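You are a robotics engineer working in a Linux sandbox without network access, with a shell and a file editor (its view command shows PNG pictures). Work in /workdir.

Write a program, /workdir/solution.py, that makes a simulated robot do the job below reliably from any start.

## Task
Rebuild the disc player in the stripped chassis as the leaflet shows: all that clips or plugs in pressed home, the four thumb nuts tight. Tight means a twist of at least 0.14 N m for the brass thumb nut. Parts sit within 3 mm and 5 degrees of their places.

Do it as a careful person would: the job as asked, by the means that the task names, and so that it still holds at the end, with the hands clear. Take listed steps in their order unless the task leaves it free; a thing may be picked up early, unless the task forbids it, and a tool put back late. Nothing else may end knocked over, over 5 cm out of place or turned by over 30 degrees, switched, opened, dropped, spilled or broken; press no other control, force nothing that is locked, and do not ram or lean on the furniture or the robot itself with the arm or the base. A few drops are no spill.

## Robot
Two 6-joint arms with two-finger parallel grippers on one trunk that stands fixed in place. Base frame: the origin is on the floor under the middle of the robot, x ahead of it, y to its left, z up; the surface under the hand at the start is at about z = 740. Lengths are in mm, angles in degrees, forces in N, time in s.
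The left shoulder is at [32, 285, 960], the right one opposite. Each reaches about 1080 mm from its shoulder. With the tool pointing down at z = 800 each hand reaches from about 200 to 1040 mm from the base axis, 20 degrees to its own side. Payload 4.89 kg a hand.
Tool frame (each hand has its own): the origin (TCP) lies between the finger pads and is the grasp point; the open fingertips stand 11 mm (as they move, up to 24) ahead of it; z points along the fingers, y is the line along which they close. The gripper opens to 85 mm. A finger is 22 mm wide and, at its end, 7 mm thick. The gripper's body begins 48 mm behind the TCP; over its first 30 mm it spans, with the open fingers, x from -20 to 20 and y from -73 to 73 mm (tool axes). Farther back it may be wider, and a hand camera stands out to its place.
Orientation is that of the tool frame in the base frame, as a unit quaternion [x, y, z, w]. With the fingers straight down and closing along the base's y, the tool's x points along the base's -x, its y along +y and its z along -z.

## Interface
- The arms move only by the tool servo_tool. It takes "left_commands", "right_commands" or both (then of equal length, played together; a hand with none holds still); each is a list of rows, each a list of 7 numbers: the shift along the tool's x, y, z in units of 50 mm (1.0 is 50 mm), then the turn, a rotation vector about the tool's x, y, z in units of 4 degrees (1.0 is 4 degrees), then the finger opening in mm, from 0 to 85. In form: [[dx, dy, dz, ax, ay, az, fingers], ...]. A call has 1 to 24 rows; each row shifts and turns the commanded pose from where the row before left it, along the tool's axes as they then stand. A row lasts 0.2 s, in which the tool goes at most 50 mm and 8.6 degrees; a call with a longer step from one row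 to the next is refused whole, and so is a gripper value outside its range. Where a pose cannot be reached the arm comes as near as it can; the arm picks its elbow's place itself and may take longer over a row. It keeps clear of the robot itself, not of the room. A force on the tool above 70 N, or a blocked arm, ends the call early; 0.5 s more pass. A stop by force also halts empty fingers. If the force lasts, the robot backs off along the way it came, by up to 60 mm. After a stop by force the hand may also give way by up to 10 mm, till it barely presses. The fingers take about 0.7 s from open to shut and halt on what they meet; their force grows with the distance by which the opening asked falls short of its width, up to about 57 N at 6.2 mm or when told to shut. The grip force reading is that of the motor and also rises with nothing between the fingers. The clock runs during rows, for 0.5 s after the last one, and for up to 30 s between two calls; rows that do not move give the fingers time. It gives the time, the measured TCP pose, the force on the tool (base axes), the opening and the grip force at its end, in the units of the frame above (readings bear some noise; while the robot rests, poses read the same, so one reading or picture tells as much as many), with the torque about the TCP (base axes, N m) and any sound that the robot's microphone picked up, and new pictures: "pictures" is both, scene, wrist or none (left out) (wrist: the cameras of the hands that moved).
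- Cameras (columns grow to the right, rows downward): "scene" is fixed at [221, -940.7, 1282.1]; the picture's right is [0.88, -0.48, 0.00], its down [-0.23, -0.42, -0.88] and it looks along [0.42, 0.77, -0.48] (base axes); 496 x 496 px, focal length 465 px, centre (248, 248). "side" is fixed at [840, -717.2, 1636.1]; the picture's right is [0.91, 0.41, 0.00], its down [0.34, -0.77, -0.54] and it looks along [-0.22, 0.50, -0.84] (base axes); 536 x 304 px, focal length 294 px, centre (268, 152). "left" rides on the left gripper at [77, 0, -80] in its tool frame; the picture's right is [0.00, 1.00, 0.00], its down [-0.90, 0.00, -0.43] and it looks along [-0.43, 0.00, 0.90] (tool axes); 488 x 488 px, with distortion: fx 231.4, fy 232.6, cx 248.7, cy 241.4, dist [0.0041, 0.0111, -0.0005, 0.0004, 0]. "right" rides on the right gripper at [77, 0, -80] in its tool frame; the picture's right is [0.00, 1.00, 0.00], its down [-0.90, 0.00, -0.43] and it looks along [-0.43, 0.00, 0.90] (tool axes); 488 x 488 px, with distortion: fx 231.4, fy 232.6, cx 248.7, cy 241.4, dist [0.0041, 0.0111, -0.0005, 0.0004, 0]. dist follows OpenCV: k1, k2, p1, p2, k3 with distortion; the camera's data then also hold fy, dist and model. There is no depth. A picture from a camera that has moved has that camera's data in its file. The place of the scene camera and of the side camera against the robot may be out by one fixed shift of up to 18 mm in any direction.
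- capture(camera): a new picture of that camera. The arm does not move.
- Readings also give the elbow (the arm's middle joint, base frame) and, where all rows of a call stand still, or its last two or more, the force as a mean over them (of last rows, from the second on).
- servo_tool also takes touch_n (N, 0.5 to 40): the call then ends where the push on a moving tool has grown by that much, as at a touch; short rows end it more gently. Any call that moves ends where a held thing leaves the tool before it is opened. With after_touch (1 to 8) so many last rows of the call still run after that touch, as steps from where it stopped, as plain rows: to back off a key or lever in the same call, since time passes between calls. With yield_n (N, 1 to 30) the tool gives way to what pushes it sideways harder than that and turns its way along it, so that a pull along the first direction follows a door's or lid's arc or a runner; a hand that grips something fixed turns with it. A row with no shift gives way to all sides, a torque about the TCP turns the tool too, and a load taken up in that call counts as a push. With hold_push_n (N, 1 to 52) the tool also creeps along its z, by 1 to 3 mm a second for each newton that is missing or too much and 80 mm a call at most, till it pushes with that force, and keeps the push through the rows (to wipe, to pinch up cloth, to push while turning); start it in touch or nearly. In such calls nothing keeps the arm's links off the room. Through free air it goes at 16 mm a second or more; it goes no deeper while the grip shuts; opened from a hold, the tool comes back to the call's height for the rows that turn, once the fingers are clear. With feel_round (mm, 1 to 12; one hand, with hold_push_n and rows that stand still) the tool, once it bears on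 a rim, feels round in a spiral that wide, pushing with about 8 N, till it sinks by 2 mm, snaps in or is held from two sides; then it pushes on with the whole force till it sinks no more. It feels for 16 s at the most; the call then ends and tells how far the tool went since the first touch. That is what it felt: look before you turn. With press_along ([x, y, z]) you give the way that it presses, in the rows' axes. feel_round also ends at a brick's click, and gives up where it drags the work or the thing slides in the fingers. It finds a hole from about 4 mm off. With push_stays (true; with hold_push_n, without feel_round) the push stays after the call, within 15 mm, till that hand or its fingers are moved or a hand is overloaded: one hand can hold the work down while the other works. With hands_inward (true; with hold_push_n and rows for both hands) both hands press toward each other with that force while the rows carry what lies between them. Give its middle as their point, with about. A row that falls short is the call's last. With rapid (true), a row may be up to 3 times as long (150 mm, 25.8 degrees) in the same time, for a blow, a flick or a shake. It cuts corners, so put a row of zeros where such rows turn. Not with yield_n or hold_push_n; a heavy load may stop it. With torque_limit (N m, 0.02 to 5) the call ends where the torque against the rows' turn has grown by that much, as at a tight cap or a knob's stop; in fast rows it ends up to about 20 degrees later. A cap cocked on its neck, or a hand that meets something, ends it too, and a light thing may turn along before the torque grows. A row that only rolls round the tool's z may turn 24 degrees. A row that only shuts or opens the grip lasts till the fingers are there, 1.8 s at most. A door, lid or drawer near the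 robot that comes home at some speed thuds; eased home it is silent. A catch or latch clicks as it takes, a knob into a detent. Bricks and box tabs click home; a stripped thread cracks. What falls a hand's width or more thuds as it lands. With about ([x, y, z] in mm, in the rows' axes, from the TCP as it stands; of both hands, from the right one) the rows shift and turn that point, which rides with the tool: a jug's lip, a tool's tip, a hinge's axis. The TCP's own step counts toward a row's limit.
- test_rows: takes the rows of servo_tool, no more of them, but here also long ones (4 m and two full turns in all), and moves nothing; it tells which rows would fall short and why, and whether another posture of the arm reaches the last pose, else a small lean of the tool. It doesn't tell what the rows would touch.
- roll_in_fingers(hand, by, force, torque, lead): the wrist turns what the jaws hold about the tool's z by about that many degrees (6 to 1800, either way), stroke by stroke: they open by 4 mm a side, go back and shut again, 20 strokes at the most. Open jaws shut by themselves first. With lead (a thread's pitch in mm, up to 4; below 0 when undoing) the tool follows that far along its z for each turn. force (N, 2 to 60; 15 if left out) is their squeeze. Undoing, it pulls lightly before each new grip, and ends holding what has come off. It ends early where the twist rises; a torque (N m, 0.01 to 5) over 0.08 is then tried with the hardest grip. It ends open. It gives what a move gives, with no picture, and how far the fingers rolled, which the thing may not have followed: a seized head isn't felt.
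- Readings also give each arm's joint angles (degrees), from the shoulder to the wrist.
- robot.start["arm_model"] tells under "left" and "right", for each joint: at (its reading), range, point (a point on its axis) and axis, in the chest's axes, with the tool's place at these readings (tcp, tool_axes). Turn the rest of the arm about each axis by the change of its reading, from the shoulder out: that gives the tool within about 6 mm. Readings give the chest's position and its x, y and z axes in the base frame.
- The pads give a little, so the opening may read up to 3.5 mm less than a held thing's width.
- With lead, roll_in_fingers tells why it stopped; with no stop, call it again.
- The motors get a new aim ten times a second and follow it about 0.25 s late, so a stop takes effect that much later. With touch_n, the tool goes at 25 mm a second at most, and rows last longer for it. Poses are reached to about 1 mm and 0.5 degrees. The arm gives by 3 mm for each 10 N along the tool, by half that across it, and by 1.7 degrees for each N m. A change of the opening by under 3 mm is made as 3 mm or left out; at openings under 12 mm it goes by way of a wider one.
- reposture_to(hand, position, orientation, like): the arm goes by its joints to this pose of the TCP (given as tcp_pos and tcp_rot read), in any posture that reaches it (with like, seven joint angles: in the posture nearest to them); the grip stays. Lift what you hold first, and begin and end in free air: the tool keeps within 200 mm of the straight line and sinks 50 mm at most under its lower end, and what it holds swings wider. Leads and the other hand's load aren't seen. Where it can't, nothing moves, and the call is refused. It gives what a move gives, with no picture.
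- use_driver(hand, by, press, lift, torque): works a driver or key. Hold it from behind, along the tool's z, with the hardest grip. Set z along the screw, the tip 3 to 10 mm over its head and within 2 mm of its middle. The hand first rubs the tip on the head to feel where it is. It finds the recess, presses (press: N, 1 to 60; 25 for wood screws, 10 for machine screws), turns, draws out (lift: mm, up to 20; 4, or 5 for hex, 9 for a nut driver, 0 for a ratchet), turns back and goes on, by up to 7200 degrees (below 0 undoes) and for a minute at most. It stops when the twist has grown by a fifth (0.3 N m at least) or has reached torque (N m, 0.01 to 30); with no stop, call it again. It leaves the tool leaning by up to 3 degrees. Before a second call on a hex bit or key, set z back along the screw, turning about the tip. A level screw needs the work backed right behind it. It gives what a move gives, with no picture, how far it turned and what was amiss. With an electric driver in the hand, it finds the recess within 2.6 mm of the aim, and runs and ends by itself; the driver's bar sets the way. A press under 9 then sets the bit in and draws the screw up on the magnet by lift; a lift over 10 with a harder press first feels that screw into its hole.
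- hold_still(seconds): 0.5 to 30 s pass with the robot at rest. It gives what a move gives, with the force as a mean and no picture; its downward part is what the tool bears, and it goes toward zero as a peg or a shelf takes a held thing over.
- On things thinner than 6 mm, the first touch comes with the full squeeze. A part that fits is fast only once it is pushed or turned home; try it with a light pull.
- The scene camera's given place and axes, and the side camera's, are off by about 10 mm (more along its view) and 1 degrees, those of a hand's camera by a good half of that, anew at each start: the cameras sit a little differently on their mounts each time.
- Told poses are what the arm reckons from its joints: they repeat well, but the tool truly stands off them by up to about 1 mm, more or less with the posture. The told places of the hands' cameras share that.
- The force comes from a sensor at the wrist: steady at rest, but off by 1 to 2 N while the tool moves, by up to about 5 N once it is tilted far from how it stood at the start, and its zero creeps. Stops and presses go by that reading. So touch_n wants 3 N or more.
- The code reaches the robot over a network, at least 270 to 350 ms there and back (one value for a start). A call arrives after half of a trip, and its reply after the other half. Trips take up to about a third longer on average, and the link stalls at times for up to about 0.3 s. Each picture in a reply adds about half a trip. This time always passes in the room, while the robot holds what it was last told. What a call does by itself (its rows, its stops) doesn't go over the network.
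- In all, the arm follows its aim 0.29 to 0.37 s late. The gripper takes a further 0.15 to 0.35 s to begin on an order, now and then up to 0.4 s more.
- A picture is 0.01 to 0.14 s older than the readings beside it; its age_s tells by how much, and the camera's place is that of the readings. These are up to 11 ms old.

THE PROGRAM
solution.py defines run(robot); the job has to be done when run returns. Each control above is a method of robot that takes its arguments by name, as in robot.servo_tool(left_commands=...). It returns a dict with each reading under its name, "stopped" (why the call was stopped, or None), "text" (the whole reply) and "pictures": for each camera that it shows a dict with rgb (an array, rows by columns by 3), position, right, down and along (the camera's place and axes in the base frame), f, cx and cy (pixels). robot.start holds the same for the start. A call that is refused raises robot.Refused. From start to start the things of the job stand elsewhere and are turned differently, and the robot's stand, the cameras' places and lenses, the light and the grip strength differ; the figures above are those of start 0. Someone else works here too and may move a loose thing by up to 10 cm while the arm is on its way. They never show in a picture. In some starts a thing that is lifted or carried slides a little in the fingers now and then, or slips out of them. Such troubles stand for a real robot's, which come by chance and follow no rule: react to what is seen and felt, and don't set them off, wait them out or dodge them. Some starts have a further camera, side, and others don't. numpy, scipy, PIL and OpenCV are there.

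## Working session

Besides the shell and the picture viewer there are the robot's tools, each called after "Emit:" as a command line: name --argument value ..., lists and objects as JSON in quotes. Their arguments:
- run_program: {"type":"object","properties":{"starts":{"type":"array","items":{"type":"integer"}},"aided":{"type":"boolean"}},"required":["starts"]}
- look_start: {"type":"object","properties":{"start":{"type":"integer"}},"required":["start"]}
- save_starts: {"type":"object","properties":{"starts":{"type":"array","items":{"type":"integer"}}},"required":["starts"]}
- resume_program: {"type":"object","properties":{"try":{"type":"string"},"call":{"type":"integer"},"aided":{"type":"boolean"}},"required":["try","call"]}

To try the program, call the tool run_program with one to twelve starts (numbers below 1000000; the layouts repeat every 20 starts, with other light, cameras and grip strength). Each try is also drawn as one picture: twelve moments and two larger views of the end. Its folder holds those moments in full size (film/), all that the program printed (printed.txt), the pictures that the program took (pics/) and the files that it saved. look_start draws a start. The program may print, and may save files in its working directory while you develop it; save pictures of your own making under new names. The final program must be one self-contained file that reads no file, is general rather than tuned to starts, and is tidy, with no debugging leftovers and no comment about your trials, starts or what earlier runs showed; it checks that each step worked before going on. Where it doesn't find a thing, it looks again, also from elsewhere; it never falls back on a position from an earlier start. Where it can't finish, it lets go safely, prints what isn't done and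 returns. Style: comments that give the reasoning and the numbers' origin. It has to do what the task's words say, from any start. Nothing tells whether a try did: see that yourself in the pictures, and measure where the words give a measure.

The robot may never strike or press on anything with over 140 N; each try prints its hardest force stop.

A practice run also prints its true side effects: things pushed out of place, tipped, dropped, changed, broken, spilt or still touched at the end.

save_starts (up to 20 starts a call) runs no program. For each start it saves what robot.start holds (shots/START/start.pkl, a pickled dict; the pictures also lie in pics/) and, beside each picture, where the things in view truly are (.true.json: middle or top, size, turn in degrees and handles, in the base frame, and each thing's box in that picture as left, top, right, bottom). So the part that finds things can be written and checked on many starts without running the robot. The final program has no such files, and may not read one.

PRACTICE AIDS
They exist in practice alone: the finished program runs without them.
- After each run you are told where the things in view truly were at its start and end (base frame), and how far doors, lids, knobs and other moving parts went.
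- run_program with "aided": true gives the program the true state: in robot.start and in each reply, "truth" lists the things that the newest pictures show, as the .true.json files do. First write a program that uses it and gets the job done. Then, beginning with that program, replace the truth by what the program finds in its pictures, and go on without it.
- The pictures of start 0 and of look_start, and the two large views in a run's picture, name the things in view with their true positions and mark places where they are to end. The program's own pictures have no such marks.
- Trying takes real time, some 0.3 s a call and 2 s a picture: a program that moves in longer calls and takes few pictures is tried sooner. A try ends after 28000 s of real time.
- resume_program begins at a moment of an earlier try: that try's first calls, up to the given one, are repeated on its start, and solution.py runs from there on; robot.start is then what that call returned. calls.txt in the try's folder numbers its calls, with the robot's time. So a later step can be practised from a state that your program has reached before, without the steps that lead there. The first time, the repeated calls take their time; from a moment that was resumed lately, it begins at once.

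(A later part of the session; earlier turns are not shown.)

```bash
cd /workdir && cat src/h_handling.py
```

```text
# ---------------------------------------------------------------------------------------------
# Taking parts up and putting them down
# ---------------------------------------------------------------------------------------------

STEEPEST = -np.cos(np.radians(62))  # the tool leans no farther from straight down
SHALLOWER = 0, 0.7, 1.5, 3  # mm by which a grip gives up depth, where the ground is in the way
ACROSS = 240  # farther over the robot's middle, an arm would meet the other one


@dataclass(eq=False)
class Goal:
    place: np.ndarray
    cost: float
    kind: str  # "seat", "holder", "mat", "hand" or "shove"

    def admits(self, grip):
        suits = {"seat": grip.seats, "hand": abs(grip.tool[1, 3]) > 14}  # room for a second hand
        return suits.get(self.kind, True) and (self.place @ grip.tool)[2, 2] < STEEPEST


@dataclass(eq=False)
class Plan:
    cost: float
    part: Part
    arm: Arm
    grip: Grip
    start: np.ndarray  # the part's pose, as the twin or spin that the grip is meant for
    opening: float  # of the fingers as they come down
    goal: Goal
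    hold: object = None  # the part's pose in the tool, while it is held
    onward: object = None  # the other hand's plan, if the part is to be handed over

    @property
    def tool(self):
        """The tool's pose as it takes the part."""
        return self.start @ self.grip.tool


def cheapest(plans):
    return min(filter(None, plans), key=lambda plan: plan.cost, default=None)


def back(tool, distance):
    return tool @ shift(0, 0, -distance)


class Handling(Looking):
    def strain(self, arm, tool):
        """A cost for the arm's posture: a turned wrist, a stretched elbow, a reach across."""
        joints = arm.joints(tool)
        if joints is None or arm.joints(back(tool, 45)) is None or arm.sign * tool[1, 3] < -ACROSS:
            return np.inf
        across_middle = -arm.sign * apply(inverse(self.room.frame), tool[:3, 3])[1]
        return ((joints[5] / 130) ** 2 + (max(0, 45 - joints[2]) / 25) ** 2
                + max(0, across_middle - 60) / 60 + (angle(tool[:3, 2], -Z) / 50) ** 2)

    def clears_ground(self, tool, opening):
        """The fingertips may brush the ground, but must miss the mat's edge."""
        return gap(moved(tool, 1.7 * Z), opening, [(GROUND, self.room.frame)], 1) >= 1

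    def room_to_open(self, arm, tool, width, things, slacks=(6, 4, 2.5, 1.5)):
        """The best opening for fingers that come to or leave this pose, and a cost for how
        tight it is there; each slack is a gap between a pad and the part."""
        best = np.inf, None
        if (not all(self.room.reaches(arm, back(tool, distance)) for distance in (30, 0))
                or gap(tool, width, things[1:], 0) < -1):
            return best
        for slack in slacks:
            opening = min(width + 2 * slack, 85)
            least = 4 if self.clears_ground(tool, opening) else 0
            for distance in (0, 12, 30):
                if least > 0:
                    least = gap(back(tool, distance), opening, things[1:], least)
            if least > 0:
                best = min(best, (2 / (least + 0.5) + 2 / slack - 0.7, opening))
            if least >= 4:
                break
        return best

    def ways(self, part, goals, shunned, shallower, arms):
        """Every arm, grip and start with which a part might be taken to the goals if nothing were
        in the way, as (least cost in all, cost of taking, arm, grip, start, goals with costs)."""
        starts = part.kind.spun(part.place, 7.5 if shallower else 15, self.room.frame[:3, 0])
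        for grip in part.kind.grips:
            grip = replace(grip, tool=back(grip.tool, shallower))
            wanted = [goal for goal in goals if goal.admits(grip)]
            if not wanted or shallower > grip.spare:
                continue
            takes = [(start, tool) for start, tool in zip(starts, starts @ grip.tool)
                     if tool[2, 2] < STEEPEST
                     and all(self.clears_ground(tool, grip.width + more) for more in (0, 3))]
            for arm in arms if takes else ():
                ends = sorted(((goal.cost + self.strain(arm, goal.place @ grip.tool), goal)
                               for goal in wanted), key=first)
                for start, tool in takes:
                    failures = sum(apart(tool, each)[1] < 20 for each in shunned)
                    cost = self.strain(arm, tool) + grip.cost + 2 * failures
                    yield cost + ends[0][0], cost, arm, grip, start, ends

    def plan(self, part, goals, shunned=(), shallower=0, arms=()):
        """The cheapest way to take a part up and let it go at one of the goals, or None.
        Tool poses like the shunned ones have failed before, and cost more."""
        things, best, least = self.room.things(but=[part]), None, np.inf
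        lasting = things[:len(things) - len(self.room.still_hands)]

        @functools.cache
        def leaving(arm, grip, goal):
            tool = moved(goal.place @ grip.tool, grip.short * Z)
            return self.room_to_open(arm, tool, grip.width, lasting, (2,))[0]

        ways = self.ways(part, goals, shunned, shallower, arms or self.arms.values())
        for bound, cost, arm, grip, start, ends in sorted(ways, key=first):
            if bound >= least:
                break
            tight, opening = self.room_to_open(arm, start @ grip.tool, grip.width, things)
            for end, goal in ends:
                if cost + tight + end >= least:
                    break
                total = cost + tight + end + leaving(arm, grip, goal)
                if total < least:
                    best, least = Plan(total, part, arm, grip, start, opening, goal), total
        return best

    def plan_at_any_depth(self, part, goals, shunned=(), arms=()):
        plans = (self.plan(part, goals, shunned, shallower, arms) for shallower in SHALLOWER)
        return next(filter(None, plans), None)

    def resting_places(self, part, rank=0):
        """Goals for a part that cannot go from where it lies to its seat: upright, which for
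        the tuner is in its holder, or failing that any way up on a free piece of the mat."""
        kind, goals = part.kind, []
        if kind.solid is TUNER:
            goals.append(Goal(self.room.frame @ HOLDER_OF[TUNER], 0, "holder"))
        for side, (k, (rest, _)) in itertools.product(self.arms, enumerate(kind.rests)):
            if k or kind.solid not in HOLDER_OF:  # what has a holder cannot stand by itself
                lying = rest @ pose(-kind.solid.centre)
                lying = moved(lying, -Z * kind.solid.bottom(lying))
                spot = pose(self.room.free_spot(side, [part], rank))
                goals += [Goal(spot @ turn(Z, yaw) @ each, 6 if k else 0, "mat")
                          for yaw in range(0, 360, 30)
                          for each in (kind.spun(lying, 90) if k else [lying])]
        return goals

    def plan_handover(self, part, seats, shunned):
        """For a flat part that has fallen over: a plan to lift it by its edges and hold it out,
        so that the other hand can take it by its faces. Each hand then leans by 45 degrees to
        its own side. None if there is no such plan."""
        plans = []
        for side, giver in self.arms.items() if part.kind.solid in (DISPLAY, PANEL) else ():
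            between = self.room.frame @ shift(-60, 0, 150) @ turn(X, side * 45)
            goals = [Goal(between @ turn(Z, yaw) @ pose(-part.kind.solid.centre), 0, "hand")
                     for yaw in (-90, 90)]
            if plan := self.plan_at_any_depth(part, goals, shunned, [giver]):
                tool = plan.goal.place @ plan.grip.tool
                with part.supposed_at(plan.goal.place), self.room.hand_at(tool, plan.grip.width):
                    plan.onward = self.plan(part, seats, arms=[self.arms[-side]])
                plans.append(plan.onward and plan)
        return cheapest(plans)

    def touches(self, part, heading, things):
        """The arms and tool poses with which the shut fingers can shift a part along a heading,
        and their costs. What rolls is best drawn from on top, the rest pushed from behind."""
        solid, spin, lying = part.kind.solid, part.kind.spin, part.place
        middle, beside = apply(lying, solid.centre), np.cross(Z, heading)
        foot = np.r_[middle[:2], solid.bottom(lying) + 2.5]
        rolls = spin is not None and abs(lying[2, :3] @ spin) < 0.5

        def backed_out(tip, yaw, aside, way, room):
            tool = pose(tip) @ turn(Z, yaw) @ DOWN @ shift(aside, 0, -fingertip(0))
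            while gap(tool, 0, [(solid, lying)], room) < room:
                tool = moved(tool, way)
            return tool

        tops = ([middle + lying[:3, :3] @ (share * spin * solid.size)
                 for share in (0, -0.25, 0.25, -0.45, 0.45)] if rolls else [middle])
        on_top = (backed_out(tip, yaw, aside, Z, 0.1) for tip, aside, yaw
                  in itertools.product(tops, (0, -7, 7), range(0, 360, 15 if rolls else 45)))
        behind = (backed_out(tip + offset * beside, yaw, 0, -3 * heading, 3) for offset, tip, yaw
                  in itertools.product((0, -12, 12), (foot, middle), range(0, 360, 30)))
        groups = zip((0, 20), (on_top, behind) if rolls else (behind, on_top))
        return ((arm, tool, cost) for cost, tools in groups for tool in tools
                for arm in self.arms.values()
                if self.strain(arm, tool) < 4 and self.room.free(arm, tool, 0, things, 1.5))

    def plan_shove(self, part, shunned):
        """For a part that no grip suits: a plan to shove it with the shut fingers to where it can
        be gripped, or at least has more room. None if there is none."""
        solid, lying = part.kind.solid, part.place
        things = self.room.things(but=[part]) + [(UNDER_CHASSIS, self.room.chassis)]
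        sunk = -clearance((solid, lying), things[0], 0)  # a rough pose may reach into the ground

        def room(way, things, limit):
            lifted = solid, moved(lying, way + (sunk + 2) * Z)  # or the ground would count
            return min(clearance(lifted, thing, limit) for thing in things)

        plans, least = [], room(0, things, 0) - max(0.3, solid.extent / 60)  # a long part gives way
        for length, degrees in itertools.product((30, 70, 120), range(0, 360, 30)):
            if not degrees and any(plan.cost < 20 for plan in plans):
                break
            heading = turn(Z, degrees)[:3, 0]
            ways = np.outer(np.linspace(6, length, length // 10), heading)
            if min(room(way, things, 0) for way in ways) < least:
                continue
            for arm, tool, cost in self.touches(part, heading, things):
                if all(self.room.free(arm, moved(tool, way), 0, things, 1) for way in ways):
                    break
            else:
                continue
            goal = Goal(moved(lying, ways[-1] + sunk * Z), 0, "shove")
            with part.supposed_at(goal.place):
                onward = self.plan_at_any_depth(part, [goal])
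            gain = room(ways[-1], things[1:], 40) - room(0, things[1:], 40)
            if onward or gain > 3:
                cost += length / 100 + (onward.cost if onward else 100 - gain)
                cost += 50 * sum(apart(tool, each)[0] < 10 for each in shunned)
                plans.append(Plan(cost, part, arm, Grip(inverse(lying) @ tool), lying, 0, goal))
        return cheapest(plans)

    def shove(self, plan):
        """Fingers that land on the part draw it along under 4 N; beside it, they just push."""
        arm, part, way = plan.arm, plan.part, (plan.goal.place - plan.start)[:3, 3] * (1, 1, 0)
        on_top = gap(plan.tool, 0, [(part.kind.solid, plan.start)], 3) < 2.9
        self.travel(arm, moved(plan.tool, 12 * Z), 0)
        arm.lower(15 if on_top else 12, 3)
        force = {"hold_push_n": 4} if on_top else {"touch_n": 8}
        arm.move([moved(arm.aim, way)], stride=2, **force)
        way = (arm.tool - plan.tool)[:3, 3] * (1, 1, 0)
        arm.move([moved(arm.aim, 25 * Z)], stride=5)
        part.place, hints = None, [moved(plan.start, share * way) for share in (0, 0.5, 0.9)]
        self.look_round([part], hints[1][:3, 3], hints)
        if part.place is not None and max(part.kind.apart(part.place, plan.start)) < 4:
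            raise Trouble("it did not follow the fingers")

    def close_views(self, plan, aslant=(-60, 0, -55)):
        """Two views of a grip's place, taken with the hand turned as for the grip: the arm's own
        errors are then the same in the pictures as in the grip. They are taken from far enough
        for the fingers to close in there."""
        arm, views = plan.arm, []
        for offsets in ([aslant, (0, 55, -50), (0, -55, -50), (-30, 0, -70), (0, 0, -80)],
                        [(0, 0, -30), (0, 0, -40), (0, 0, -60)]):
            for jaw, offset in itertools.product((85, 45), offsets):
                tool = plan.tool @ pose(offset)
                if (self.can_go(arm, tool, jaw, 5)
                        and self.room.sweeps_clear(tool, jaw, plan.opening)):
                    self.travel(arm, tool, jaw, look=True)
                    views.append(arm.view())
                    break
        if not views:
            raise Trouble("there is no place to look from")
        return views

    def close_look(self, plan):
        """Measures the part's pose from near by. Tells whether the plan still suits it."""
        part, kind, solid = plan.part, plan.part.kind, plan.part.kind.solid
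        things = self.room.things(but=[part])
        others, views, guesses = things[1:], [], kind.mistakes(part.place)
        if solid is PANEL:  # from over its middle, neither its face nor its ends show
            views = self.overview(plan.arm, part.place)
            guesses = [by_its_buttons(part.place, views, others)]
        views += self.close_views(plan)
        score, worth, place = measure(solid, guesses, views, others)
        # The last view must show it by itself: it may have been moved since the first. But what
        # has to be shoved often lies behind a wall from there.
        _, last_worth = fit(solid, place, views[-1:], play(solid, place) / 10, others, 4)
        if score < 0.3 or worth < 0.27 or (last_worth < 0.17 and plan.goal.kind != "shove"):
            self.room.note_miss(part)
            raise Lost("it is not where it was")
        if solid is NUT:
            place = by_its_hole(place, views)
        # Two views give a small part's height and lean less well than the surface under it does.
        # Laid flat, a fit loses up to 0.07 of its worth; over 0.12 if the part really leans.
        flat = kind.settled(place, self.room.frame[2, 3])
        if flat is not None:
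            freedom = play(solid, flat) * (0.67, 0.67, 0.1, 0.015, 0.015, 1)
            flat, flat_worth = fit(solid, flat, views, freedom, others, 6)
            place = flat if flat_worth > worth - 0.09 else place
        distance, degrees = kind.apart(place, part.place)
        part.place, plan.start = place, kind.nearest(place, plan.start)
        if distance > 1:
            _, plan.opening = self.room_to_open(plan.arm, plan.tool, plan.grip.width, things)
        return distance < 4 and degrees < 10 and plan.opening is not None

    def grasp(self, plan):
        """Comes down on the part and shuts the fingers. Returns the part's pose in the tool."""
        arm, grip, tool = plan.arm, plan.grip, plan.tool
        arm.move([back(tool, -(inverse(tool) @ arm.aim)[2, 3])], plan.opening, rest=2)
        if not arm.move([tool], stride=5, touch_n=6) and apart(arm.tool, tool)[0] > 2.5:
            raise Lost("the fingers met something")
        arm.settle(tool, (1.2, 1.2, 0.7))
        hold = inverse(arm.tool) @ plan.start
        arm.move([], 0, rest=3)
        # The pads give by up to 3.5 mm, and a damper by 3 mm more.
        if not max(grip.width - 6.5, 1.5) < arm.opening < grip.width + 1.5:
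            arm.move([], plan.opening, rest=1)
            raise Lost("the fingers did not close on it")
        return shift(0, -(hold @ grip.tool)[1, 3], 0) @ hold  # the pads have centred it

    def take(self, plan):
        """Grasps the part and lifts it. None weighs over 3 N."""
        arm, unloaded = plan.arm, plan.arm.force[2]
        hold = self.grasp(plan)
        lifted = arm.move([moved(arm.aim, 20 * Z)], stride=5, touch_n=25)
        if not lifted or unloaded - arm.force[2] > 7:
            arm.move([plan.tool], stride=3, touch_n=25)
            arm.move([], plan.opening, rest=1)
            raise Lost("it does not come free")
        plan.hold = hold

    def take_over(self, plan):
        """Shuts the second hand on a part that the first holds out. A part that lay on its face
        may have been taken end for end; this is the first look at that side."""
        part, kind, onward = plan.part, plan.part.kind, plan.onward
        far_side = np.sign(onward.tool[:3, 1] @ plan.arm.tool[:3, 2])
        views = self.close_views(onward, (0, 80 * far_side, -50))
        place = measure(kind.solid, kind.mistakes(part.place), views, self.room.still_hands)[2]
        if apart(place, part.place)[1] > 90:
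            plan.start, plan.hold = (each @ inverse(part.place) @ place
                                     for each in (plan.start, plan.hold))
            raise Trouble("it is held out the wrong way round")
        onward.start = place
        onward.hold = self.grasp(onward)

    def hand_over(self, plan):
        """Passes the held part to the other hand. The plan then goes on as that hand's."""
        giver, onward = plan.arm, plan.onward
        self.bring_over(plan, plan.goal.place, 0)
        plan.part.place = onward.start = giver.tool @ plan.hold
        try:
            with self.room.hand_at(giver.tool, giver.opening):
                self.take_over(plan)
            self.let_go(plan)
            vars(plan).update(vars(onward), start=self.room.frame @ HOLDER_OF[plan.part.kind.solid])
        finally:
            plan.part.place, empty = None, self.arms[-plan.arm.sign]
            with self.room.hand_at(plan.arm.tool, plan.arm.opening):
                empty.move([back(empty.aim, 50)], stride=15)
                self.park(empty)
            self.active = plan.arm

    def see_held(self, plan, view):
        """Corrects the held part's pose in the tool by a picture. It may sit as it was gripped,
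        have sagged and turned between the pads, have slid any way between them or, if held by
        a boss, have rolled. One view tells little, so a wider guess has to fit clearly better."""
        solid, place, tries = plan.part.kind.solid, view.tool @ plan.hold, []
        pinch = inverse(plan.hold) @ shift(0, 0, fingertip(plan.arm.opening) - 5)
        sag = leeway(pinch, (0.15, 0.15, 0.15), (0.1, 3, 0.5))
        sag[:3, 2] = 3 * place[2, :3]
        guesses = [(leeway(pinch, (0.15, 0.15, 0.15), (0.1, 0.3, 0.5)), 6, 0), (sag, 24, 0.05),
                   (leeway(pinch, (2, 0.2, 3), (0.2, 5, 0.7)), 28, 0.11)]
        if solid in (BRIDGE, DRIVE, DECODER):
            guesses.append((leeway(pinch, (1, 0.2, 2), (0.5, 1, 3)), 28, 0.08))
        for freedom, reach, doubt in guesses:
            found, worth = fit(solid, place, [view], freedom, (), reach)
            before, after = (len(view.edges(solid, each, (), 1)) + 1 for each in (place, found))
            worth *= min(after / before, 1) ** 0.5  # turning faint edges out of sight is no merit
            # A squeezed damper fits no guess well, so the bar is lower where the first fits badly.
            if not doubt or worth > min(0.33, 2 * tries[0][0] + 0.1):
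                tries.append((worth - doubt, found))
        plan.hold = inverse(view.tool) @ max(tries, key=first)[1]

    def bring_over(self, plan, place, height):
        """Carries the part to a height over a pose. Returns a view from there."""
        self.travel(plan.arm, moved(place, height * Z) @ inverse(plan.hold),
                    load=(plan.part.kind.solid, plan.hold), but=[plan.part], look=True)
        view = plan.arm.view()
        self.see_held(plan, view)
        return view

    def put_down(self, plan, place, short):
        """Sets the part down at a pose; the fingers may meet the ground short of it."""
        arm = plan.arm
        self.bring_over(plan, place, short + 30)
        arm.move([moved(place, (short + 12) * Z) @ inverse(plan.hold)], stride=5, touch_n=6)
        arm.lower(18, 4)
        plan.part.place = place
        self.let_go(plan)

    def let_go(self, plan):
        plan.arm.move([], plan.grip.width + 4.5, rest=2)
        plan.hold = None
        plan.arm.move([back(plan.arm.aim, 30)], stride=10, look=True)
```

```bash
cd /workdir && cat src/b_models.py && cat src/j_job.py
```

```text
# ---------------------------------------------------------------------------------------------
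# The hand, the workplace and the parts. Sizes that the task does not give were measured in
# the hand cameras' pictures, to about 0.3 mm.
# ---------------------------------------------------------------------------------------------

def fingertip(opening):
    """How far the fingertips stand ahead of the TCP: 11 mm when open, and more as their
    57.5 mm links swing in."""
    return np.sqrt(57.5 ** 2 - (opening / 2 - 5.7) ** 2) - 33


def pads(opening):
    """The finger pads, true enough to measure by: rubber on a pale core, with round corners."""
    face, tip, pieces = opening / 2, fingertip(opening), []
    for material, span in (("rubber", (face, face + 1.3)), ("core", (face + 1.3, face + 6.5))):
        pieces += (box(material, (-11, 11), span, (tip - 37.5, tip - 4.5))
                   + box(material, (-6.5, 6.5), span, (tip - 37.5, tip))
                   + mirrored(rod(material, (6.5, tip - 4.5), 9, span, axis=1), axis=0))
    return Solid(mirrored(pieces))


@functools.cache
def hand(opening):
    """The room that the hand takes up, in the tool frame; opening in whole millimetres."""
    face, tip = opening / 2, fingertip(opening)
    finger = (box("", (-11, 11), (face, face + 7), (tip - 38, tip))
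              + box("", (-8, 8), (face + 7, face + 13), (tip - 40, tip - 4))
              + box("", (-15, 15), (face, face + 31), (tip - 60, tip - 39))
              + box("", (-20, 20), (0, face + 31), (-70, -47))
              + box("", (-20, 20), (0, 60 + opening / 6), (-105, min(tip - 75, -55))))
    return Solid(mirrored(finger) + rod("", (0, 0), 78, (-200, -84))
                 + box("", (-58, -30), (-20, 20), (-127, -76))  # connector
                 + box("", (30, 70), (-7, 7), (-127, -97))  # the camera's stalk
                 + box("", (63, 100), (-15, 15), (-118, -76)))  # the camera


# The player's frame: origin on the mat under the middle of the chassis, x toward the rear
# wall, y toward the mains board. Each part's own frame lies as the part does in the player.
BENCH, MAT_THICKNESS, FLOOR = 740, 8, 15
DECKS = FLOOR, 24.5, 34  # where a dropped part may lie in the chassis: floor, boards, drive
MAT = np.array([[-115, -440], [205, 440]])
STUDS = [(64, 64), (64, -48), (-48, 64), (-48, -48)]
POSTS = [*itertools.product((-46, 50), (-91, -165)), *itertools.product((-50, 52), (111, 165))]


def peg(centre, diameter, base, shoulder, top):
    """A post with a snap peg on it."""
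    return (rod("white", centre, diameter, (base, shoulder))
            + rod("white", centre, 3.5, (shoulder, top)))


CHASSIS = Solid(
    box("steel", (-100, 100), across(361), (11.5, FLOOR))
    + mirrored(box("steel", (-100, 100), (178.1, 180.5), (FLOOR, 59))
               + box("steel", (-100, -96.7), (169, 178.1), (FLOOR, 45.3))  # the panel's ribs
               + box("steel", (-85.6, -82), (169, 178.1), (FLOOR, 45.3)))
    + box("steel", (97.6, 100), (-180.5, 122.5), (FLOOR, 59))  # the rear wall and its notch
    + box("steel", (97.6, 100), (122.5, 153.7), (FLOOR, 28.8))
    + box("steel", (97.6, 100), (153.7, 180.5), (FLOOR, 59))
    + sum((peg(centre, 8, FLOOR, 22.5, 29) for centre in POSTS), [])
    + sum((rod("metal", centre, 5, (FLOOR, 44)) for centre in STUDS), [])
    + sum((box("black", x, y, (FLOOR, 35.4)) for x in ((-74.5, -71.25), (-68.75, -65.5))
           for y in ((-73, -62), (-170, -159))), []))  # the display's guides
UNDER_CHASSIS = Solid(box("", (-100, 100), across(361), (0, FLOOR)))  # flat parts would fit in

# The workplace is furnished round the chassis: mat, bench, wall, shelf, the foam holders that
# the parts come in, and the leaflet on its stand, which is an A3 sheet that leans back.
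GROUND = Solid(box("mat", *MAT.T, (-MAT_THICKNESS, 0))
               + box("wood", (-385, 420), (-900, 550), (-60, -MAT_THICKNESS)))
FURNITURE = Solid(box("", (415, 600), (-900, 900), (-60, 900))
                  + box("", (-1100, -96), (622, 900), (-60, 900)))
SHEET = Solid(box("paper", (0, 0.3), across(420), (0, 297)))
LEAFLET = Solid(box("paper", (-1, 12), across(422), (-6, 300))
                + box("paper", (12, 150), across(422), (-6, 200)))
LEAFLET_PLACE = shift(220, 0, -3) @ turn(Y, 30)
HOLDERS = Solid(
    box("pink", (67, 104), (-316, -308), (0, 8))  # for the tuner
    + sum((box("pink", x, y, (0, 20)) for x in ((144, 152), (154, 162))  # the display
           for y in ((-420, -410), (-334, -324))), [])
    + sum((box("pink", x, y, (0, 12)) for x in ((143.7, 151.7), (162.3, 170.3))  # the panel
           for y in ((-100, -80), (160, 180))), [])
    + sum((box("pink", x, y, (0, top))  # and the fuse
           for x, top in (((172, 176.5), 13), ((176.5, 183.5), 8), ((183.5, 188), 13))
           for y in ((275.5, 280.5), (299.5, 304.5))), []))


def eyelets(xs, y):
    return mirrored(sum((disc("pad", (x, y), 8.8, 1.6) + disc("hole", (x, y), 4.5, 1.6)
                         for x in xs), []))


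DECODER = Solid(
    box("green", across(130), across(88), (0, 1.6)) + eyelets((-58, 38), 37)
    + rod("navy", (0, 0), 20, (1.6, 27.6)) + disc("metal", (0, 0), 15.3, 27.6)  # capacitor
    + box("black", (-50, -26), (-11, 15), (1.6, 4.6))  # chip
    + peg((-38, 24), 7, 1.6, 4.4, 11.3) + peg((-38, -20), 7, 1.6, 4.4, 11.3)
    + box("black", (-12, 24.7), (-34.9, -27.1), (1.6, 9.3))  # the tuner's socket
    + box("black", (50.3, 63.3), (-28, 36), (1.6, 15.7)))  # jacks
MAINS = Solid(
    box("brown", across(130), across(68), (0, 1.6)) + eyelets((-58, 44), 27)
    + box("yellow", (-9.8, 17.6), across(25.6), (1.6, 27))  # transformer
    + box("black", (-1, 9), across(26.2), (1.6, 27.3))
    + rod("black", (47, 0), 19.5, (1.6, 21.6)) + disc("metal", (47, 0), 15, 21.6)  # capacitor
    + mirrored(box("metal", (-44.7, -35.3), (10.4, 17.2), (1.6, 13.7))))  # fuse clips
SWITCH = Solid(
    mirrored(box("black", (1.7, 5.25), across(37.8), (0, 27.8)), axis=0)  # flanges
    + box("black", across(10.5), across(30), (0, 27.8))
    + box("black", (-19.6, -5.25), across(23.6), (0, 23.6))
    + box("red", (5.25, 7.4), across(15.8), (8, 21)))  # rocker
FUSE = Solid(rod("white", (0, 0), 5.6, (-10, 10), axis=1)
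             + mirrored(rod("metal", (0, 0), 5.9, (10, 16), axis=1)))
TUNER = Solid(
    box("metal", across(42), across(11.6), (0, 26.6))
    + sum((box("metal", x, across(2), (-6.6, 0)) for x in ((-15, 3), (8.5, 15.5))), [])  # tongues
    + rod("brass", (0, 18), 7.7, (21, 30), axis=0))  # aerial socket
COOLER = Solid(
    box("metal", across(28), across(54), (0, 2.8)) + mirrored(disc("hole", (0, 22), 4.5, 2.8))
    + sum((box("metal", across(28), np.add(across(1.5), 4.75 * k), (2.8, 21))  # fins
           for k in range(-3, 4)), []))
DAMPER = Solid(rod("blue", (0, 0), 15.6, (0.2, 11.8)) + rod("hole", (0, 0), 4.8, (0.18, 11.82)))
DRIVE = Solid(
    box("black", across(136), across(136), (0, 7))
    + mirrored(mirrored(disc("hole", (56, 56), 6, 7)), axis=0)
    + rod("black", (0, 0), 23.7, (7, 17)) + rod("black", (0, 0), 28.3, (17, 21))  # motor, turntable
    + rod("brass", (0, 0), 12, (21, 23)) + rod("white", (-34, 30), 27, (7, 8.2))  # hub, gear
    + box("metal", (26, 52), across(26), (7, 14))  # laser
    + box("metal", (-68, -64), across(75.4), (7, 14.7))  # bar
    + mirrored(rod("black", (0, 62), 9.8, (7, 23.5)) + rod("black", (0, 62), 3.5, (23.5, 31))))
NUT = Solid(rod("brass", (0, 0), 19.2, (3.5, 12.7))  # wheel
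            + rod("brass", (0, 0), 11.5, (0, 3.5))  # boss
            + rod("hole", (0, 0), 5, (-0.02, 12.72)))
BRIDGE = Solid(
    box("black", across(23.6), across(138), (0, 4)) + mirrored(disc("hole", (0, 62), 4.6, 4))
    + mirrored(box("black", (9.6, 11.8), across(107.5), (4, 8)), axis=0)  # ribs
    + rod("black", (0, 0), 31.8, (4, 14))  # boss
    + disc("white", (0, 0), 21.7, 14) + disc("black", (0, 0), 5.8, 14))
DISPLAY = Solid(box("blue", across(1.6), across(100), (0, 36))
                + box("glass", (-8.6, -0.8), across(71.6), (12, 32.3)))
BUTTONS = [(y, 24.3) for y in (93, 106, 119, 146)]
PANEL = Solid(
    box("black", across(10), across(355), (0, 46))
    + box("slot", (-5.02, -4.5), (-53.6, 69.6), (24.4, 35.6))  # for the disc
    + box("slot", (-5.02, -4.5), (-157, -75), (15.3, 37))  # for the display
    + sum((rod("button", centre, 10.5, (-5.02, -4.5), axis=0) for centre in BUTTONS), []))
HOLDER_OF = {TUNER: shift(85.5, -312, 8), DISPLAY: shift(153, -372, 0), PANEL: shift(157, 40, 0)}
# ---------------------------------------------------------------------------------------------
# The job
# ---------------------------------------------------------------------------------------------

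class Job(Fitting):
    plan_in_hand = None

    def loose(self, step):
        return [part for part in self.room.parts if part.kind.name == step.name and not part.home]

    def choose(self, step, shunned):
        """The best next move for a step: a part of its kind to the seat, or else to a place
        from which it can get there. Shallower grips, a second hand and shoving come last."""
        kind = KINDS[step.name]
        loose = [part for part in self.loose(step) if part.place is not None]
        seats = [Goal(place, 0, "seat") for place in kind.spun(self.seat(step), 30)
                 if kind.solid is not FUSE or place[2, 2] > 0.99]
        plans = [self.plan(part, seats, shunned) for part in loose]
        for shallower, rank in itertools.product(SHALLOWER, range(3)):
            for part in () if any(plans) else loose:
                goals = self.resting_places(part, rank)
                plans.append(self.way_round(part, goals, seats, shunned, shallower))
        return (cheapest(plans)
                or cheapest(self.plan_handover(part, seats, shunned) for part in loose)
                or cheapest(self.plan_shove(part, shunned) for part in loose))

    def way_round(self, part, goals, seats, *conditions):
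        """The best move to one of these resting places from which the part can go on to its
        seat, at once or by way of a better resting place. None if there is none."""
        while plan := self.plan(part, goals, *conditions):
            goal = plan.goal
            better = [each for each in goals if each.cost < goal.cost]
            with part.supposed_at(goal.place):
                if self.plan(part, seats) or self.way_round(part, better, seats):
                    break
            goals = [each for each in goals if max(part.kind.apart(each.place, goal.place)) > 1]
        return plan

    def move_part(self, step, plan):
        if plan.goal.kind == "shove":
            return self.shove(plan)
        self.take(plan)
        if plan.goal.kind == "hand":
            self.hand_over(plan)
        if plan.goal.kind == "mat":
            self.put_down(plan, plan.goal.place, plan.grip.short)
        elif plan.goal.kind == "holder":
            plan.part.place = self.insert(step, plan) @ plan.hold
            self.let_go(plan)
        else:
            self.put_in(step, plan)

    def put_back(self, plan):
        """Sets a held part down where it was taken, or else on a free piece of the mat."""
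        solid = plan.part.kind.solid
        spot = self.room.free_spot(plan.arm.sign, but=[plan.part])
        foot = *apply(plan.start, solid.centre)[:2], solid.bottom(plan.start)
        for place in (plan.start, moved(plan.start, spot - foot)):
            try:
                return self.put_down(plan, place, 0)
            except Lost:
                raise
            except Trouble:
                self.draw_back(plan.arm)
        raise Stuck("it cannot be set down")

    def recover(self, plan, lost):
        """Frees the hand after a failed move, and sees where the part and the chassis are now."""
        arm, part, carried = plan.arm, plan.part, plan.hold is not None
        if carried and lost:
            arm.move([], rest=4)  # fingers that have lost their hold need this long to shut
        if carried and arm.opening > 1.5:
            with contextlib.suppress(Lost):
                self.draw_back(arm)
                self.put_back(plan)
            lost = plan.hold is not None
        spot = (arm.tool if plan.hold is not None or part.place is None else part.place)[:3, 3]
        plan.hold = None
        self.draw_back(arm)
        with contextlib.suppress(Trouble):
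            self.see_chassis(arm)
        if lost:
            hints, part.place = [] if part.place is None else [part.place], None
            with contextlib.suppress(Trouble):
                self.look_round([part], spot, hints)

    def draw_back(self, arm):
        """Takes the hand out of any tight place, by the way it came."""
        low = arm is self.active and arm.tool[2, 3] < self.room.frame[2, 3] + 110
        if low and arm.joints(back(arm.aim, 30)) is not None:
            arm.move([back(arm.aim, 30)], stride=5, touch_n=20)

    def look_anew(self, step, shunned, searches):
        """With no move in sight: seeks the step's parts where they seemed to be, then all over, and
        returns the first plan that comes of it. What cannot be moved may be something else."""
        loose = self.loose(step)
        closer = [functools.partial(self.look_round, loose, part.place[:3, 3])
                  for part in loose if part.place is not None]
        for look in closer + searches:
            if look in searches:  # if its find proves false, the other searches come first
                searches.append(searches.pop(0))
            for part in loose:
                part.place = None
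            with contextlib.suppress(Trouble):
                look()
            if plan := self.choose(step, shunned):
                return plan
        raise Stuck("it was not found, or cannot be taken as it lies")

    def attempt(self, step, plan):
        """Has a close look at the plan's part, and moves it if the plan still suits."""
        part, kind = plan.part, plan.part.kind
        if kind.solid is PANEL:  # its far ends need the chassis's yaw to 0.2 degrees
            self.see_chassis(plan.arm)
        suits = self.close_look(plan)
        part.home = not kind.catch and max(kind.apart(part.place, self.seat(step))) < 2.5
        if suits and not part.home:
            self.move_part(step, plan)

    def carry_out(self, step):
        """Tries a step until it is done. Turning a part over may take three moves by itself."""
        loose, shunned = self.loose(step), []
        searches = self.searches(loose, 170) + self.searches(loose, 260)
        for _ in range(20):
            plan = self.choose(step, shunned) or self.look_anew(step, shunned, searches)
            self.plan_in_hand = plan
            try:
                self.attempt(step, plan)
            except Trouble as trouble:
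                print(f"{step.name}: {trouble}")
                shunned.append(plan.tool)
                self.recover(plan, isinstance(trouble, Lost))
            if plan.part.home:
                return
        raise Stuck("it failed too often")

    def work(self):
        self.survey()
        for step in STEPS:
            self.carry_out(step)

    def leave(self):
        """Sets down whatever is still held, and takes the hands away."""
        plan, arm = self.plan_in_hand, self.active
        if plan and plan.hold is not None:
            with contextlib.suppress(Trouble):
                arm.lower(max(arm.tool[2, 3] - BENCH, 1), 4)
            self.let_go(plan)
        if arm:
            try:
                self.park(arm)
            except Trouble:
                arm.move([moved(arm.aim, 100 * Z)], stride=5, touch_n=15)


def run(robot):
    job = Job(robot)
    for stage in (job.work, job.leave):
        try:
            stage()
        except Exception as reason:  # whatever it is, the hand has to let go and the end be told
            print(f"Gave up: {reason}.")
    left = [part.kind.name for part in job.room.parts if not part.home]
    print("Not done: " + ", ".join(left) if left else "The player is rebuilt.")
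```

```bash
cd /workdir && ls runs | tail -20 && ls runs/060* | head -30 && cat dev/t_plan.py && cat src/a_geometry.py | sed -n 1,259p
```

```text
052_start150
053_start150
054_start150
055_start150
056_start158
057_start158
058_start150
059_start158
060_start180
060_start181
060_start182
060_start183
060_start184
060_start185
060_start186
060_start187
060_start188
060_start189
060_start190
060_start216
runs/060_start180:
calls.txt
film
film.png
pics
printed.txt
solution.py

runs/060_start181:
calls.txt
film
film.png
pics
printed.txt
solution.py

runs/060_start182:
calls.txt
film
film.png
pics
printed.txt
solution.py

runs/060_start183:
calls.txt
film
film.png
pics
printed.txt
exec(open('/workdir/dev/rec.py').read())
class Fake: pass
def job_of(n):
    D=pickle.load(open(f'/workdir/data/s{n}.pkl','rb'));c=pickle.load(open(f'/workdir/data/cal{n}.pkl','rb'));r=Fake();r.start=dict(D['start']);r.start['text']=''
    fake=dict(position=[0,0,0],right=[1,0,0],down=[0,1,0],along=[0,0,1]);r.start['pictures']=dict(left=fake,right=fake)
    job=Job(r);R=job.room;R.frame=R.chassis=c['frame']
    for name,s,p in pickle.load(open(f'/workdir/data/det{n}.pkl','rb')):
        f=KINDS[name].settled(p,R.frame[2,3]);next(q for q in R.parts if q.kind.name==name and q.place is None).place=p if f is None else f
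    lf=pickle.load(open('/workdir/data/leaf.pkl','rb'));R.leaflet=lf.get(n,R.leaflet)
    R.parts[17].place=R.frame@shift(157,40,0)
    return job
def dry(job,plan):
    R=job.room;arm=plan.arm;K=plan.part.kind;tool=plan.start@plan.grip.tool;hold=inverse(plan.grip.tool);msg=''
    park=shift(400,arm.sign*330,1000)@DOWN;things=R.things();at=park;n=0
    for options in ([(-60, 0, -55), (0, 55, -50), (0, -55, -50), (-30, 0, -70), (0, 0, -80)],[(0, 0, -30), (0, 0, -40)]):
        for o in options:
            spot=tool@shift(*o)
            if R.free(arm,spot,85,things,5) and R.route(arm,at,spot,85,things): at=spot;n+=1;break
    if n<2: msg+=f'!look{n}'
    over=moved(plan.goal.place,Z*(K.entry+6 if plan.goal.kind!='mat' else plan.grip.short+15))@plan.grip.tool
    if not R.route(arm,moved(tool,20*Z),over,plan.grip.width,R.things([plan.part]),(K.solid,hold)): msg+='!carry'
    plan.part.place=plan.goal.place
    if not R.route(arm,back(moved(plan.goal.place@plan.grip.tool,plan.grip.short*Z),30),park,plan.grip.width+5,R.things()): msg+='!leave'
    return msg
def why(job,part,goals):
    from collections import Counter
    R=job.room;K=part.kind;things=R.things([part]);names={id(v):k for k,v in globals().items() if isinstance(v,Solid)}
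    def blk(arm,tool,w,sl):
        if tool[2,2]>=STEEPEST: return None
        if arm.joints(tool) is None or arm.joints(back(tool,45)) is None: return 'reach'
        if not R.reaches(arm,tool) or not R.reaches(arm,back(tool,30)): return 'arm'
        g=[(min(gap(t,o,[th],4) for t,o in ([(moved(tool,1.7*Z),w),(moved(tool,1.7*Z),min(85,w+2*sl))] if th[0] is GROUND else [(back(tool,d),min(85,w+2*sl)) for d in(0,12,30)]))-(th[0] is GROUND),names[id(th[0])]) for th in things];m=min(g)
        return 'ok' if m[0]>=0 else f'{m[1]}{m[0]:.0f}'
    for k,g in enumerate(K.grips):
        if k%2: continue
        a=Counter(blk(arm,s@gg.tool,g.width,2.5) for arm in [job.arms[1 if (inverse(R.frame)@part.place)[1,3]>0 else -1]] for gg in K.grips[k:k+2] for s in (K.spun(part.place,15) if K.spin is not None else [part.place]));a.pop(None,0)
        b=Counter(blk(arm,moved(o.place@gg.tool,g.short*Z),g.width,2) for arm in [job.arms[1 if (inverse(R.frame)@part.place)[1,3]>0 else -1]] for gg in K.grips[k:k+2] for o in goals if g.seats or o.kind!='seat');b.pop(None,0)
        if a: print('    grip',k//2,dict(a.most_common(5)),'ok' in a,'->',dict(b.most_common(4)))
if __name__=='__main__':
  for n in map(int,sys.argv[1:]):
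    job=job_of(n);line='';t0=time.time()
    for step in STEPS:
        chain=[]
        for _ in range(4):
            plan=job.choose(step,())
            if not plan:
                p=next(p for p in job.room.parts if p.kind.name==step.name and not p.home);L=inverse(job.room.frame)@p.place
                if os.environ.get('W'): print('  ',step.name);why(job,p,[Goal(g,0,'seat') for g in p.kind.spun(job.seat(step),30)]+job.resting_places(p))
                chain.append(f'NONE{apply(L,p.kind.solid.centre).round().astype(int).tolist()}z{L[:3,2].round(1).tolist()}'.replace(' ',''));p.place=job.seat(step);p.home=True;break
            chain.append(f'{plan.arm.side[0]}{gname(plan)}{plan.goal.kind[0]}{plan.cost:.1f}'+dry(job,plan))
            if plan.goal.kind=='seat': plan.part.home=True;break
        if len(chain)>1 or not plan or plan.cost>3 or '!' in chain[0]: line+=f' {step.name.split()[-1][:4] if "board" not in step.name else step.name[:4]}:'+'>'.join(chain)
    print(n-20,f'{time.time()-t0:.0f}s',line,flush=True)
import contextlib
import functools
import itertools
import re
from dataclasses import dataclass, replace

import cv2
import numpy as np
from scipy.linalg import eigh
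from scipy.spatial.transform import Rotation

# ---------------------------------------------------------------------------------------------
# Poses: 4 x 4 matrices, lengths in mm, angles in degrees
# ---------------------------------------------------------------------------------------------

X, Y, Z = np.eye(3)
LEVEL = np.eye(4)


def first(items):
    return items[0]


def second(items):
    return items[1]


def pose(position=(0, 0, 0), rotation=None):
    matrix = np.eye(4)
    matrix[:3, 3] = position
    if rotation is not None:
        matrix[:3, :3] = rotation
    return matrix


def shift(x, y, z):
    return pose((x, y, z))


def turn(axis, degrees):
    return pose(rotation=cv2.Rodrigues(np.asarray(axis, float) * np.radians(degrees))[0])


def inverse(matrix):
    return pose(-matrix[:3, :3].T @ matrix[:3, 3], matrix[:3, :3].T)


def apply(matrix, points):
    return np.asarray(points, float) @ matrix[:3, :3].T + matrix[:3, 3]


def twist(step):
    """The pose of a small step: three shifts, then a rotation vector in degrees."""
    return pose(step[:3], cv2.Rodrigues(np.radians(np.asarray(step[3:], float)))[0])


def step_of(matrix):
    """The reverse of twist()."""
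    return np.r_[matrix[:3, 3], Rotation.from_matrix(matrix[:3, :3]).as_rotvec(degrees=True)]


def adjoint(frame):
    """Turns a small step along a frame's axes into the same step along its parent's."""
    rotation = frame[:3, :3]
    lever = np.radians(np.cross(frame[:3, 3], rotation.T).T)
    return np.block([[rotation, lever], [np.zeros((3, 3)), rotation]])


def moved(matrix, offset):
    """The pose shifted along the base axes."""
    return pose(offset) @ matrix


def apart(a, b):
    """Distance and angle between two poses."""
    step = step_of(inverse(a) @ b)
    return np.linalg.norm(step[:3]), np.linalg.norm(step[3:])


def unit(vectors):
    return vectors / np.maximum(np.linalg.norm(vectors, axis=-1, keepdims=True), 1e-9)


def swing(start, end):
    """The least rotation that takes one direction to another."""
    axis = np.cross(start, end)
    if np.linalg.norm(axis) < 1e-9 and start @ end < 0:
        axis = np.cross(start, X if abs(start[0]) < 0.9 else Y)
        return turn(unit(axis), 180)
    return turn(unit(axis), np.degrees(np.arctan2(np.linalg.norm(axis), start @ end)))


def angle(a, b):
    """Between two unit vectors."""
    return np.degrees(np.arccos(np.clip(a @ b, -1, 1)))


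# ---------------------------------------------------------------------------------------------
# Solids: unions of boxes and cylinders, for seeing and for keeping clear
# ---------------------------------------------------------------------------------------------

def box(material, x, y, z):
    return [(material, -1, *np.sort([x, y, z]).T)]


def rod(material, centre, diameter, span, axis=2):
    """A cylinder along an axis; centre holds its other two coordinates."""
    low = np.insert(np.array(centre, float) - diameter / 2, axis, min(span))
    high = np.insert(np.array(centre, float) + diameter / 2, axis, max(span))
    return [(material, axis, low, high)]


def disc(material, centre, diameter, z):
    """A hole or a printed disc in a face that looks up: only its outline matters."""
    return rod(material, centre, diameter, (z - 0.5, z + 0.1 / diameter))


def mirrored(pieces, axis=1):
    flip = np.where(np.arange(3) == axis, -1, 1)
    return pieces + [(material, along, np.minimum(low * flip, high * flip),
                      np.maximum(low * flip, high * flip))
                     for material, along, low, high in pieces]


def across(width):
    return -width / 2, width / 2


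class Solid:
    """Made of pieces (material, axis, low corner, high corner); a box's axis is -1."""

    def __init__(self, pieces):
        self.material = np.array([piece[0] for piece in pieces])
        self.axis, self.low, self.high = (np.array([piece[k] for piece in pieces])
                                          for k in (1, 2, 3))
        self.middle, self.half = (self.low + self.high) / 2, (self.high - self.low) / 2
        self.round = (self.axis[:, None] >= 0) & (self.axis[:, None] != np.arange(3))
        self.radius = (self.half * self.round).max(1)
        self.centre = (self.low.min(0) + self.high.max(0)) / 2
        self.size = self.high.max(0) - self.low.min(0)
        self.extent = np.linalg.norm(self.size) / 2
        self.cache = {}

    def cast(self, origin, rays):
        """Where rays first meet the solid: distance (inf for a miss), piece, and face (the
        axis of its normal, or 3 for a round side)."""
        rays = np.where(np.abs(rays) < 1e-9, 1e-9, rays)
        offset = np.atleast_2d(origin)[:, None] - self.middle
        mid, width = -offset / rays[:, None], self.half / np.abs(rays[:, None])
        a = np.maximum((rays * rays) @ self.round.T, 1e-12)
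        b = (rays[:, None] * offset * self.round).sum(2)
        root = b * b - a * ((offset * offset * self.round).sum(2) - self.radius ** 2)
        chord = np.sqrt(np.maximum(root, 0))
        is_box = self.axis < 0
        enter = np.dstack([mid - width, np.where(is_box, -np.inf, (-b - chord) / a)])
        leave = np.minimum((mid + width).min(2), np.where(is_box, np.inf, (chord - b) / a))
        depth = enter.max(2)
        depth = np.where((depth < leave) & (depth > 0), depth, np.inf)
        piece, each = depth.argmin(1), np.arange(len(rays))
        return depth[each, piece], piece, enter[each, piece].argmax(1)

    def distance(self, points, pieces=slice(None)):
        """Signed distance of points from the solid, or from some of its pieces."""
        offset, curved = np.abs(points[:, None] - self.middle[pieces]), self.round[pieces]
        radial = np.sqrt((offset * offset * curved).sum(2)) - self.radius[pieces]
        out = np.dstack([np.where(curved, -1e3, offset - self.half[pieces]),
                         np.where(self.axis[pieces] < 0, -1e3, radial)])
        return (np.linalg.norm(np.maximum(out, 0), axis=2) + np.minimum(out.max(2), 0)).min(1)

    def least_distance(self, points, limit):
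        """The least of these distances, if under limit; what lies far apart is sifted out first."""
        reach = max(limit, 0)
        points = points[(np.abs(points - self.centre) < self.size / 2 + reach).all(1)]
        if len(points):
            near = ((self.low < points.max(0) + reach) & (self.high > points.min(0) - reach)).all(1)
            if near.any():
                return min(limit, self.distance(points, near).min())
        return limit

    def creases(self, spacing):
        """Points along every box edge and cylinder rim, with their tangents."""
        if spacing not in self.cache:
            points, tangents = [], []
            for middle, half, along, radius in zip(self.middle, self.half, self.axis, self.radius):
                for k in range(3) if along < 0 else [along]:
                    w, u, v = np.roll(np.eye(3), -k, axis=0)
                    if along < 0:
                        line = spread(half[k], spacing)[:, None] * w
                        for a, b in itertools.product((-1, 1), repeat=2):
                            points.append(middle + half * (a * u + b * v) + line)
                            tangents.append(np.tile(w, (len(line), 1)))
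                    else:
                        count = max(8, int(2 * np.pi * radius / spacing))
                        phase = np.linspace(0, 2 * np.pi, count, endpoint=False)[:, None]
                        for end in (-1, 1):
                            points.append(middle + end * half * w
                                          + radius * (np.cos(phase) * u + np.sin(phase) * v))
                            tangents.append(np.cos(phase) * v - np.sin(phase) * u)
            self.cache[spacing] = np.vstack(points), np.vstack(tangents)
        return self.cache[spacing]

    def bottom(self, place):
        """The height of the lowest point, with the solid at this pose."""
        return apply(place, self.creases(1)[0])[:, 2].min()

    def outline(self, eye, spacing):
        """Points on the edges that show from an eye, with their tangents: creases, and the two
        lines along which each cylinder's side turns away."""
        points, tangents = ([each] for each in self.creases(spacing))
        for i in np.flatnonzero(self.axis >= 0):
            w = np.eye(3)[self.axis[i]]
            toward = (eye - self.middle[i]) * self.round[i]
            sine = self.radius[i] / max(np.linalg.norm(toward), 1e-9)
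            line = spread(self.half[i] @ w, spacing)[:, None] * w
            for side in (-1, 1) if sine < 1 else ():
                out = unit(toward * sine + side * np.cross(w, toward) * np.sqrt(1 - sine ** 2))
                points.append(self.middle[i] + self.radius[i] * out + line)
                tangents.append(np.tile(w, (len(line), 1)))
        points, tangents = np.vstack(points), np.vstack(tangents)
        # Two rays pass the edge by a hair: it shows if one of them ends there, and if they
        # end on different faces, depths or materials.
        depth, aside = np.linalg.norm(points - eye, axis=1), np.cross(unit(points - eye), tangents)
        (d1, piece1, face1), (d2, piece2, face2) = (
            self.cast(eye, unit(points + side * 0.004 * unit(aside) - eye)) for side in (-1, 1))
        d1, d2 = np.minimum(d1, 1e4), np.minimum(d2, 1e4)
        keep = (np.abs(np.minimum(d1, d2) - depth) < 0.5) & (np.linalg.norm(aside, axis=1) > 0.25)
        keep &= ((np.abs(d1 - d2) > 0.7) | (face1 != face2)
                 | (self.material[piece1] != self.material[piece2]))
        return points[keep], tangents[keep]


def spread(half, spacing):
    """Even steps from -half to half, short of the ends; none on a line under 2 mm."""
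    count = max(1, round(2 * half / spacing)) if half >= 1 else 0
    return half * (2 * (np.arange(count) + 0.5) / max(count, 1) - 1)


def first_hit(things, origin, rays):
    """Distance along each unit ray to the nearest of the things, given as (solid, pose)."""
    nearest = np.full(len(rays), np.inf)
    for solid, place in things:
        start, local = apply(inverse(place), origin), rays @ place[:3, :3]
        near = np.linalg.norm(np.cross(solid.centre - start, local), axis=1) < solid.extent
        if near.any():
            nearest[near] = np.minimum(nearest[near], solid.cast(start, local[near])[0])
    return nearest


def clearance(a, b, limit):
    """The gap between two things given as (solid, pose), exact up to limit.

    The nearest points of two such solids lie on a crease of one of them."""
    if (np.linalg.norm(apply(a[1], a[0].centre) - apply(b[1], b[0].centre))
            > a[0].extent + b[0].extent + limit):
        return limit
    for (one, here), (other, there) in ((a, b), (b, a)):
        if one.extent < 400:  # the furniture's long creases would only cost time
            limit = other.least_distance(apply(inverse(there) @ here, one.creases(3)[0]), limit)
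    return limit
```

```bash
cd /workdir && sed -n 352,385p runs/060_start188/calls.txt | cut -c1-260; ls runs/060_start188/pics | sed -n 1,400p | tr '\n' ' '; cat runs/060_start188/printed.txt
```

```text
352 1221.8 s servo_tool
353 1223.0 s servo_tool
354 1285.4 s roll_in_fingers
355 1286.6 s servo_tool
356 1354.7 s roll_in_fingers
357 1355.9 s servo_tool
358 1368.3 s roll_in_fingers
359 1369.9 s servo_tool
360 1376.6 s servo_tool
361 1380.0 s servo_tool
362 1382.3 s servo_tool
363 1384.8 s servo_tool
364 1387.0 s servo_tool
365 1388.2 s servo_tool
366 1390.2 s servo_tool
367 1392.2 s servo_tool
368 1398.2 s servo_tool
369 1399.6 s servo_tool
370 1402.8 s servo_tool
371 1404.8 s servo_tool
372 1407.5 s servo_tool
373 1409.3 s servo_tool
374 1411.1 s servo_tool
375 1416.3 s servo_tool
376 1418.1 s servo_tool
377 1420.0 s servo_tool
378 1422.5 s servo_tool
379 1424.8 s servo_tool
380 1426.8 s servo_tool
381 1432.5 s servo_tool
382 1434.8 s servo_tool
383 1436.8 s servo_tool
384 1439.0 s servo_tool
385 1469.2 s roll_in_fingers
000_left.json 000_left.png 000_right.json 000_right.png 000_scene.json 000_scene.png 000_side.json 000_side.png 002_left.json 002_left.png 004_left.json 004_left.png 006_left.json 006_left.png 007_left.json 007_left.png 009_left.json 009_left.png 010_left.json 010_left.png 012_left.json 012_left.png 013_left.json 013_left.png 014_left.json 014_left.png 016_left.json 016_left.png 017_left.json 017_left.png 018_left.json 018_left.png 020_left.json 020_left.png 021_left.json 021_left.png 024_right.json 024_right.png 025_right.json 025_right.png 027_right.json 027_right.png 028_right.json 028_right.png 030_right.json 030_right.png 031_right.json 031_right.png 033_right.json 033_right.png 034_right.json 034_right.png 035_right.json 035_right.png 037_right.json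 037_right.png 038_right.json 038_right.png 039_right.json 039_right.png 041_right.json 041_right.png 042_right.json 042_right.png 043_right.json 043_right.png 045_right.json 045_right.png 053_right.json 053_right.png 066_right.json 066_right.png 069_left.json 069_left.png 070_left.json 070_left.png 077_left.json 077_left.png 092_left.json 092_left.png 095_left.json 095_left.png 097_left.json 097_left.png 105_left.json 105_left.png 109_left.json 109_left.png 111_left.json 111_left.png 112_left.json 112_left.png 120_left.json 120_left.png 128_left.json 128_left.png 129_left.json 129_left.png 130_left.json 130_left.png 139_left.json 139_left.png 148_left.json 148_left.png 167_left.json 167_left.png 185_left.json 185_left.png 188_right.json 188_right.png 189_right.json 189_right.png 197_right.json 197_right.png 205_right.json 205_right.png 206_right.json 206_right.png 208_right.json 208_right.png 214_right.json 214_right.png 226_right.json 226_right.png 227_right.json 227_right.png 228_right.json 228_right.png 235_right.json 235_right.png 243_right.json 243_right.png 246_left.json 246_left.png 247_left.json 247_left.png 254_left.json 254_left.png 270_left.json 270_left.png 271_left.json 271_left.png 272_left.json 272_left.png 280_left.json 280_left.png 295_left.json 295_left.png 296_left.json 296_left.png 297_left.json 297_left.png 304_left.json 304_left.png 309_left.json 309_left.png 310_left.json 310_left.png 311_left.json 311_left.png 319_left.json 319_left.png 327_left.json 327_left.png 328_left.json 328_left.png 329_left.json 329_left.png 335_left.json 335_left.png 340_left.json 340_left.png 343_right.json 343_right.png 344_right.json 344_right.png 351_right.json 351_right.png 367_right.json 367_right.png 368_right.json 368_right.png 369_right.json 369_right.png 376_right.json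 376_right.png 389_right.json 389_right.png 390_right.json 390_right.png 391_right.json 391_right.png 398_right.json 398_right.png 413_right.json 413_right.png 415_right.json 415_right.png 416_right.json 416_right.png 424_right.json 424_right.png 428_right.json 428_right.png 429_right.json 429_right.png 430_right.json 430_right.png 437_right.json 437_right.png 449_right.json 449_right.png 450_right.json 450_right.png 451_right.json 451_right.png 458_right.json 458_right.png 465_right.json 465_right.png 467_right.json 467_right.png 468_right.json 468_right.png 477_right.json 477_right.png 482_right.json 482_right.png 485_right.json 485_right.png 486_right.json 486_right.png 487_right.json 487_right.png 488_right.json 488_right.png 489_right.json 489_right.png 490_right.json 490_right.png 491_right.json 491_right.png 492_right.json 492_right.png 498_right.json 498_right.png 513_right.json 513_right.png 514_right.json 514_right.png 515_right.json 515_right.png The player is rebuilt.
```

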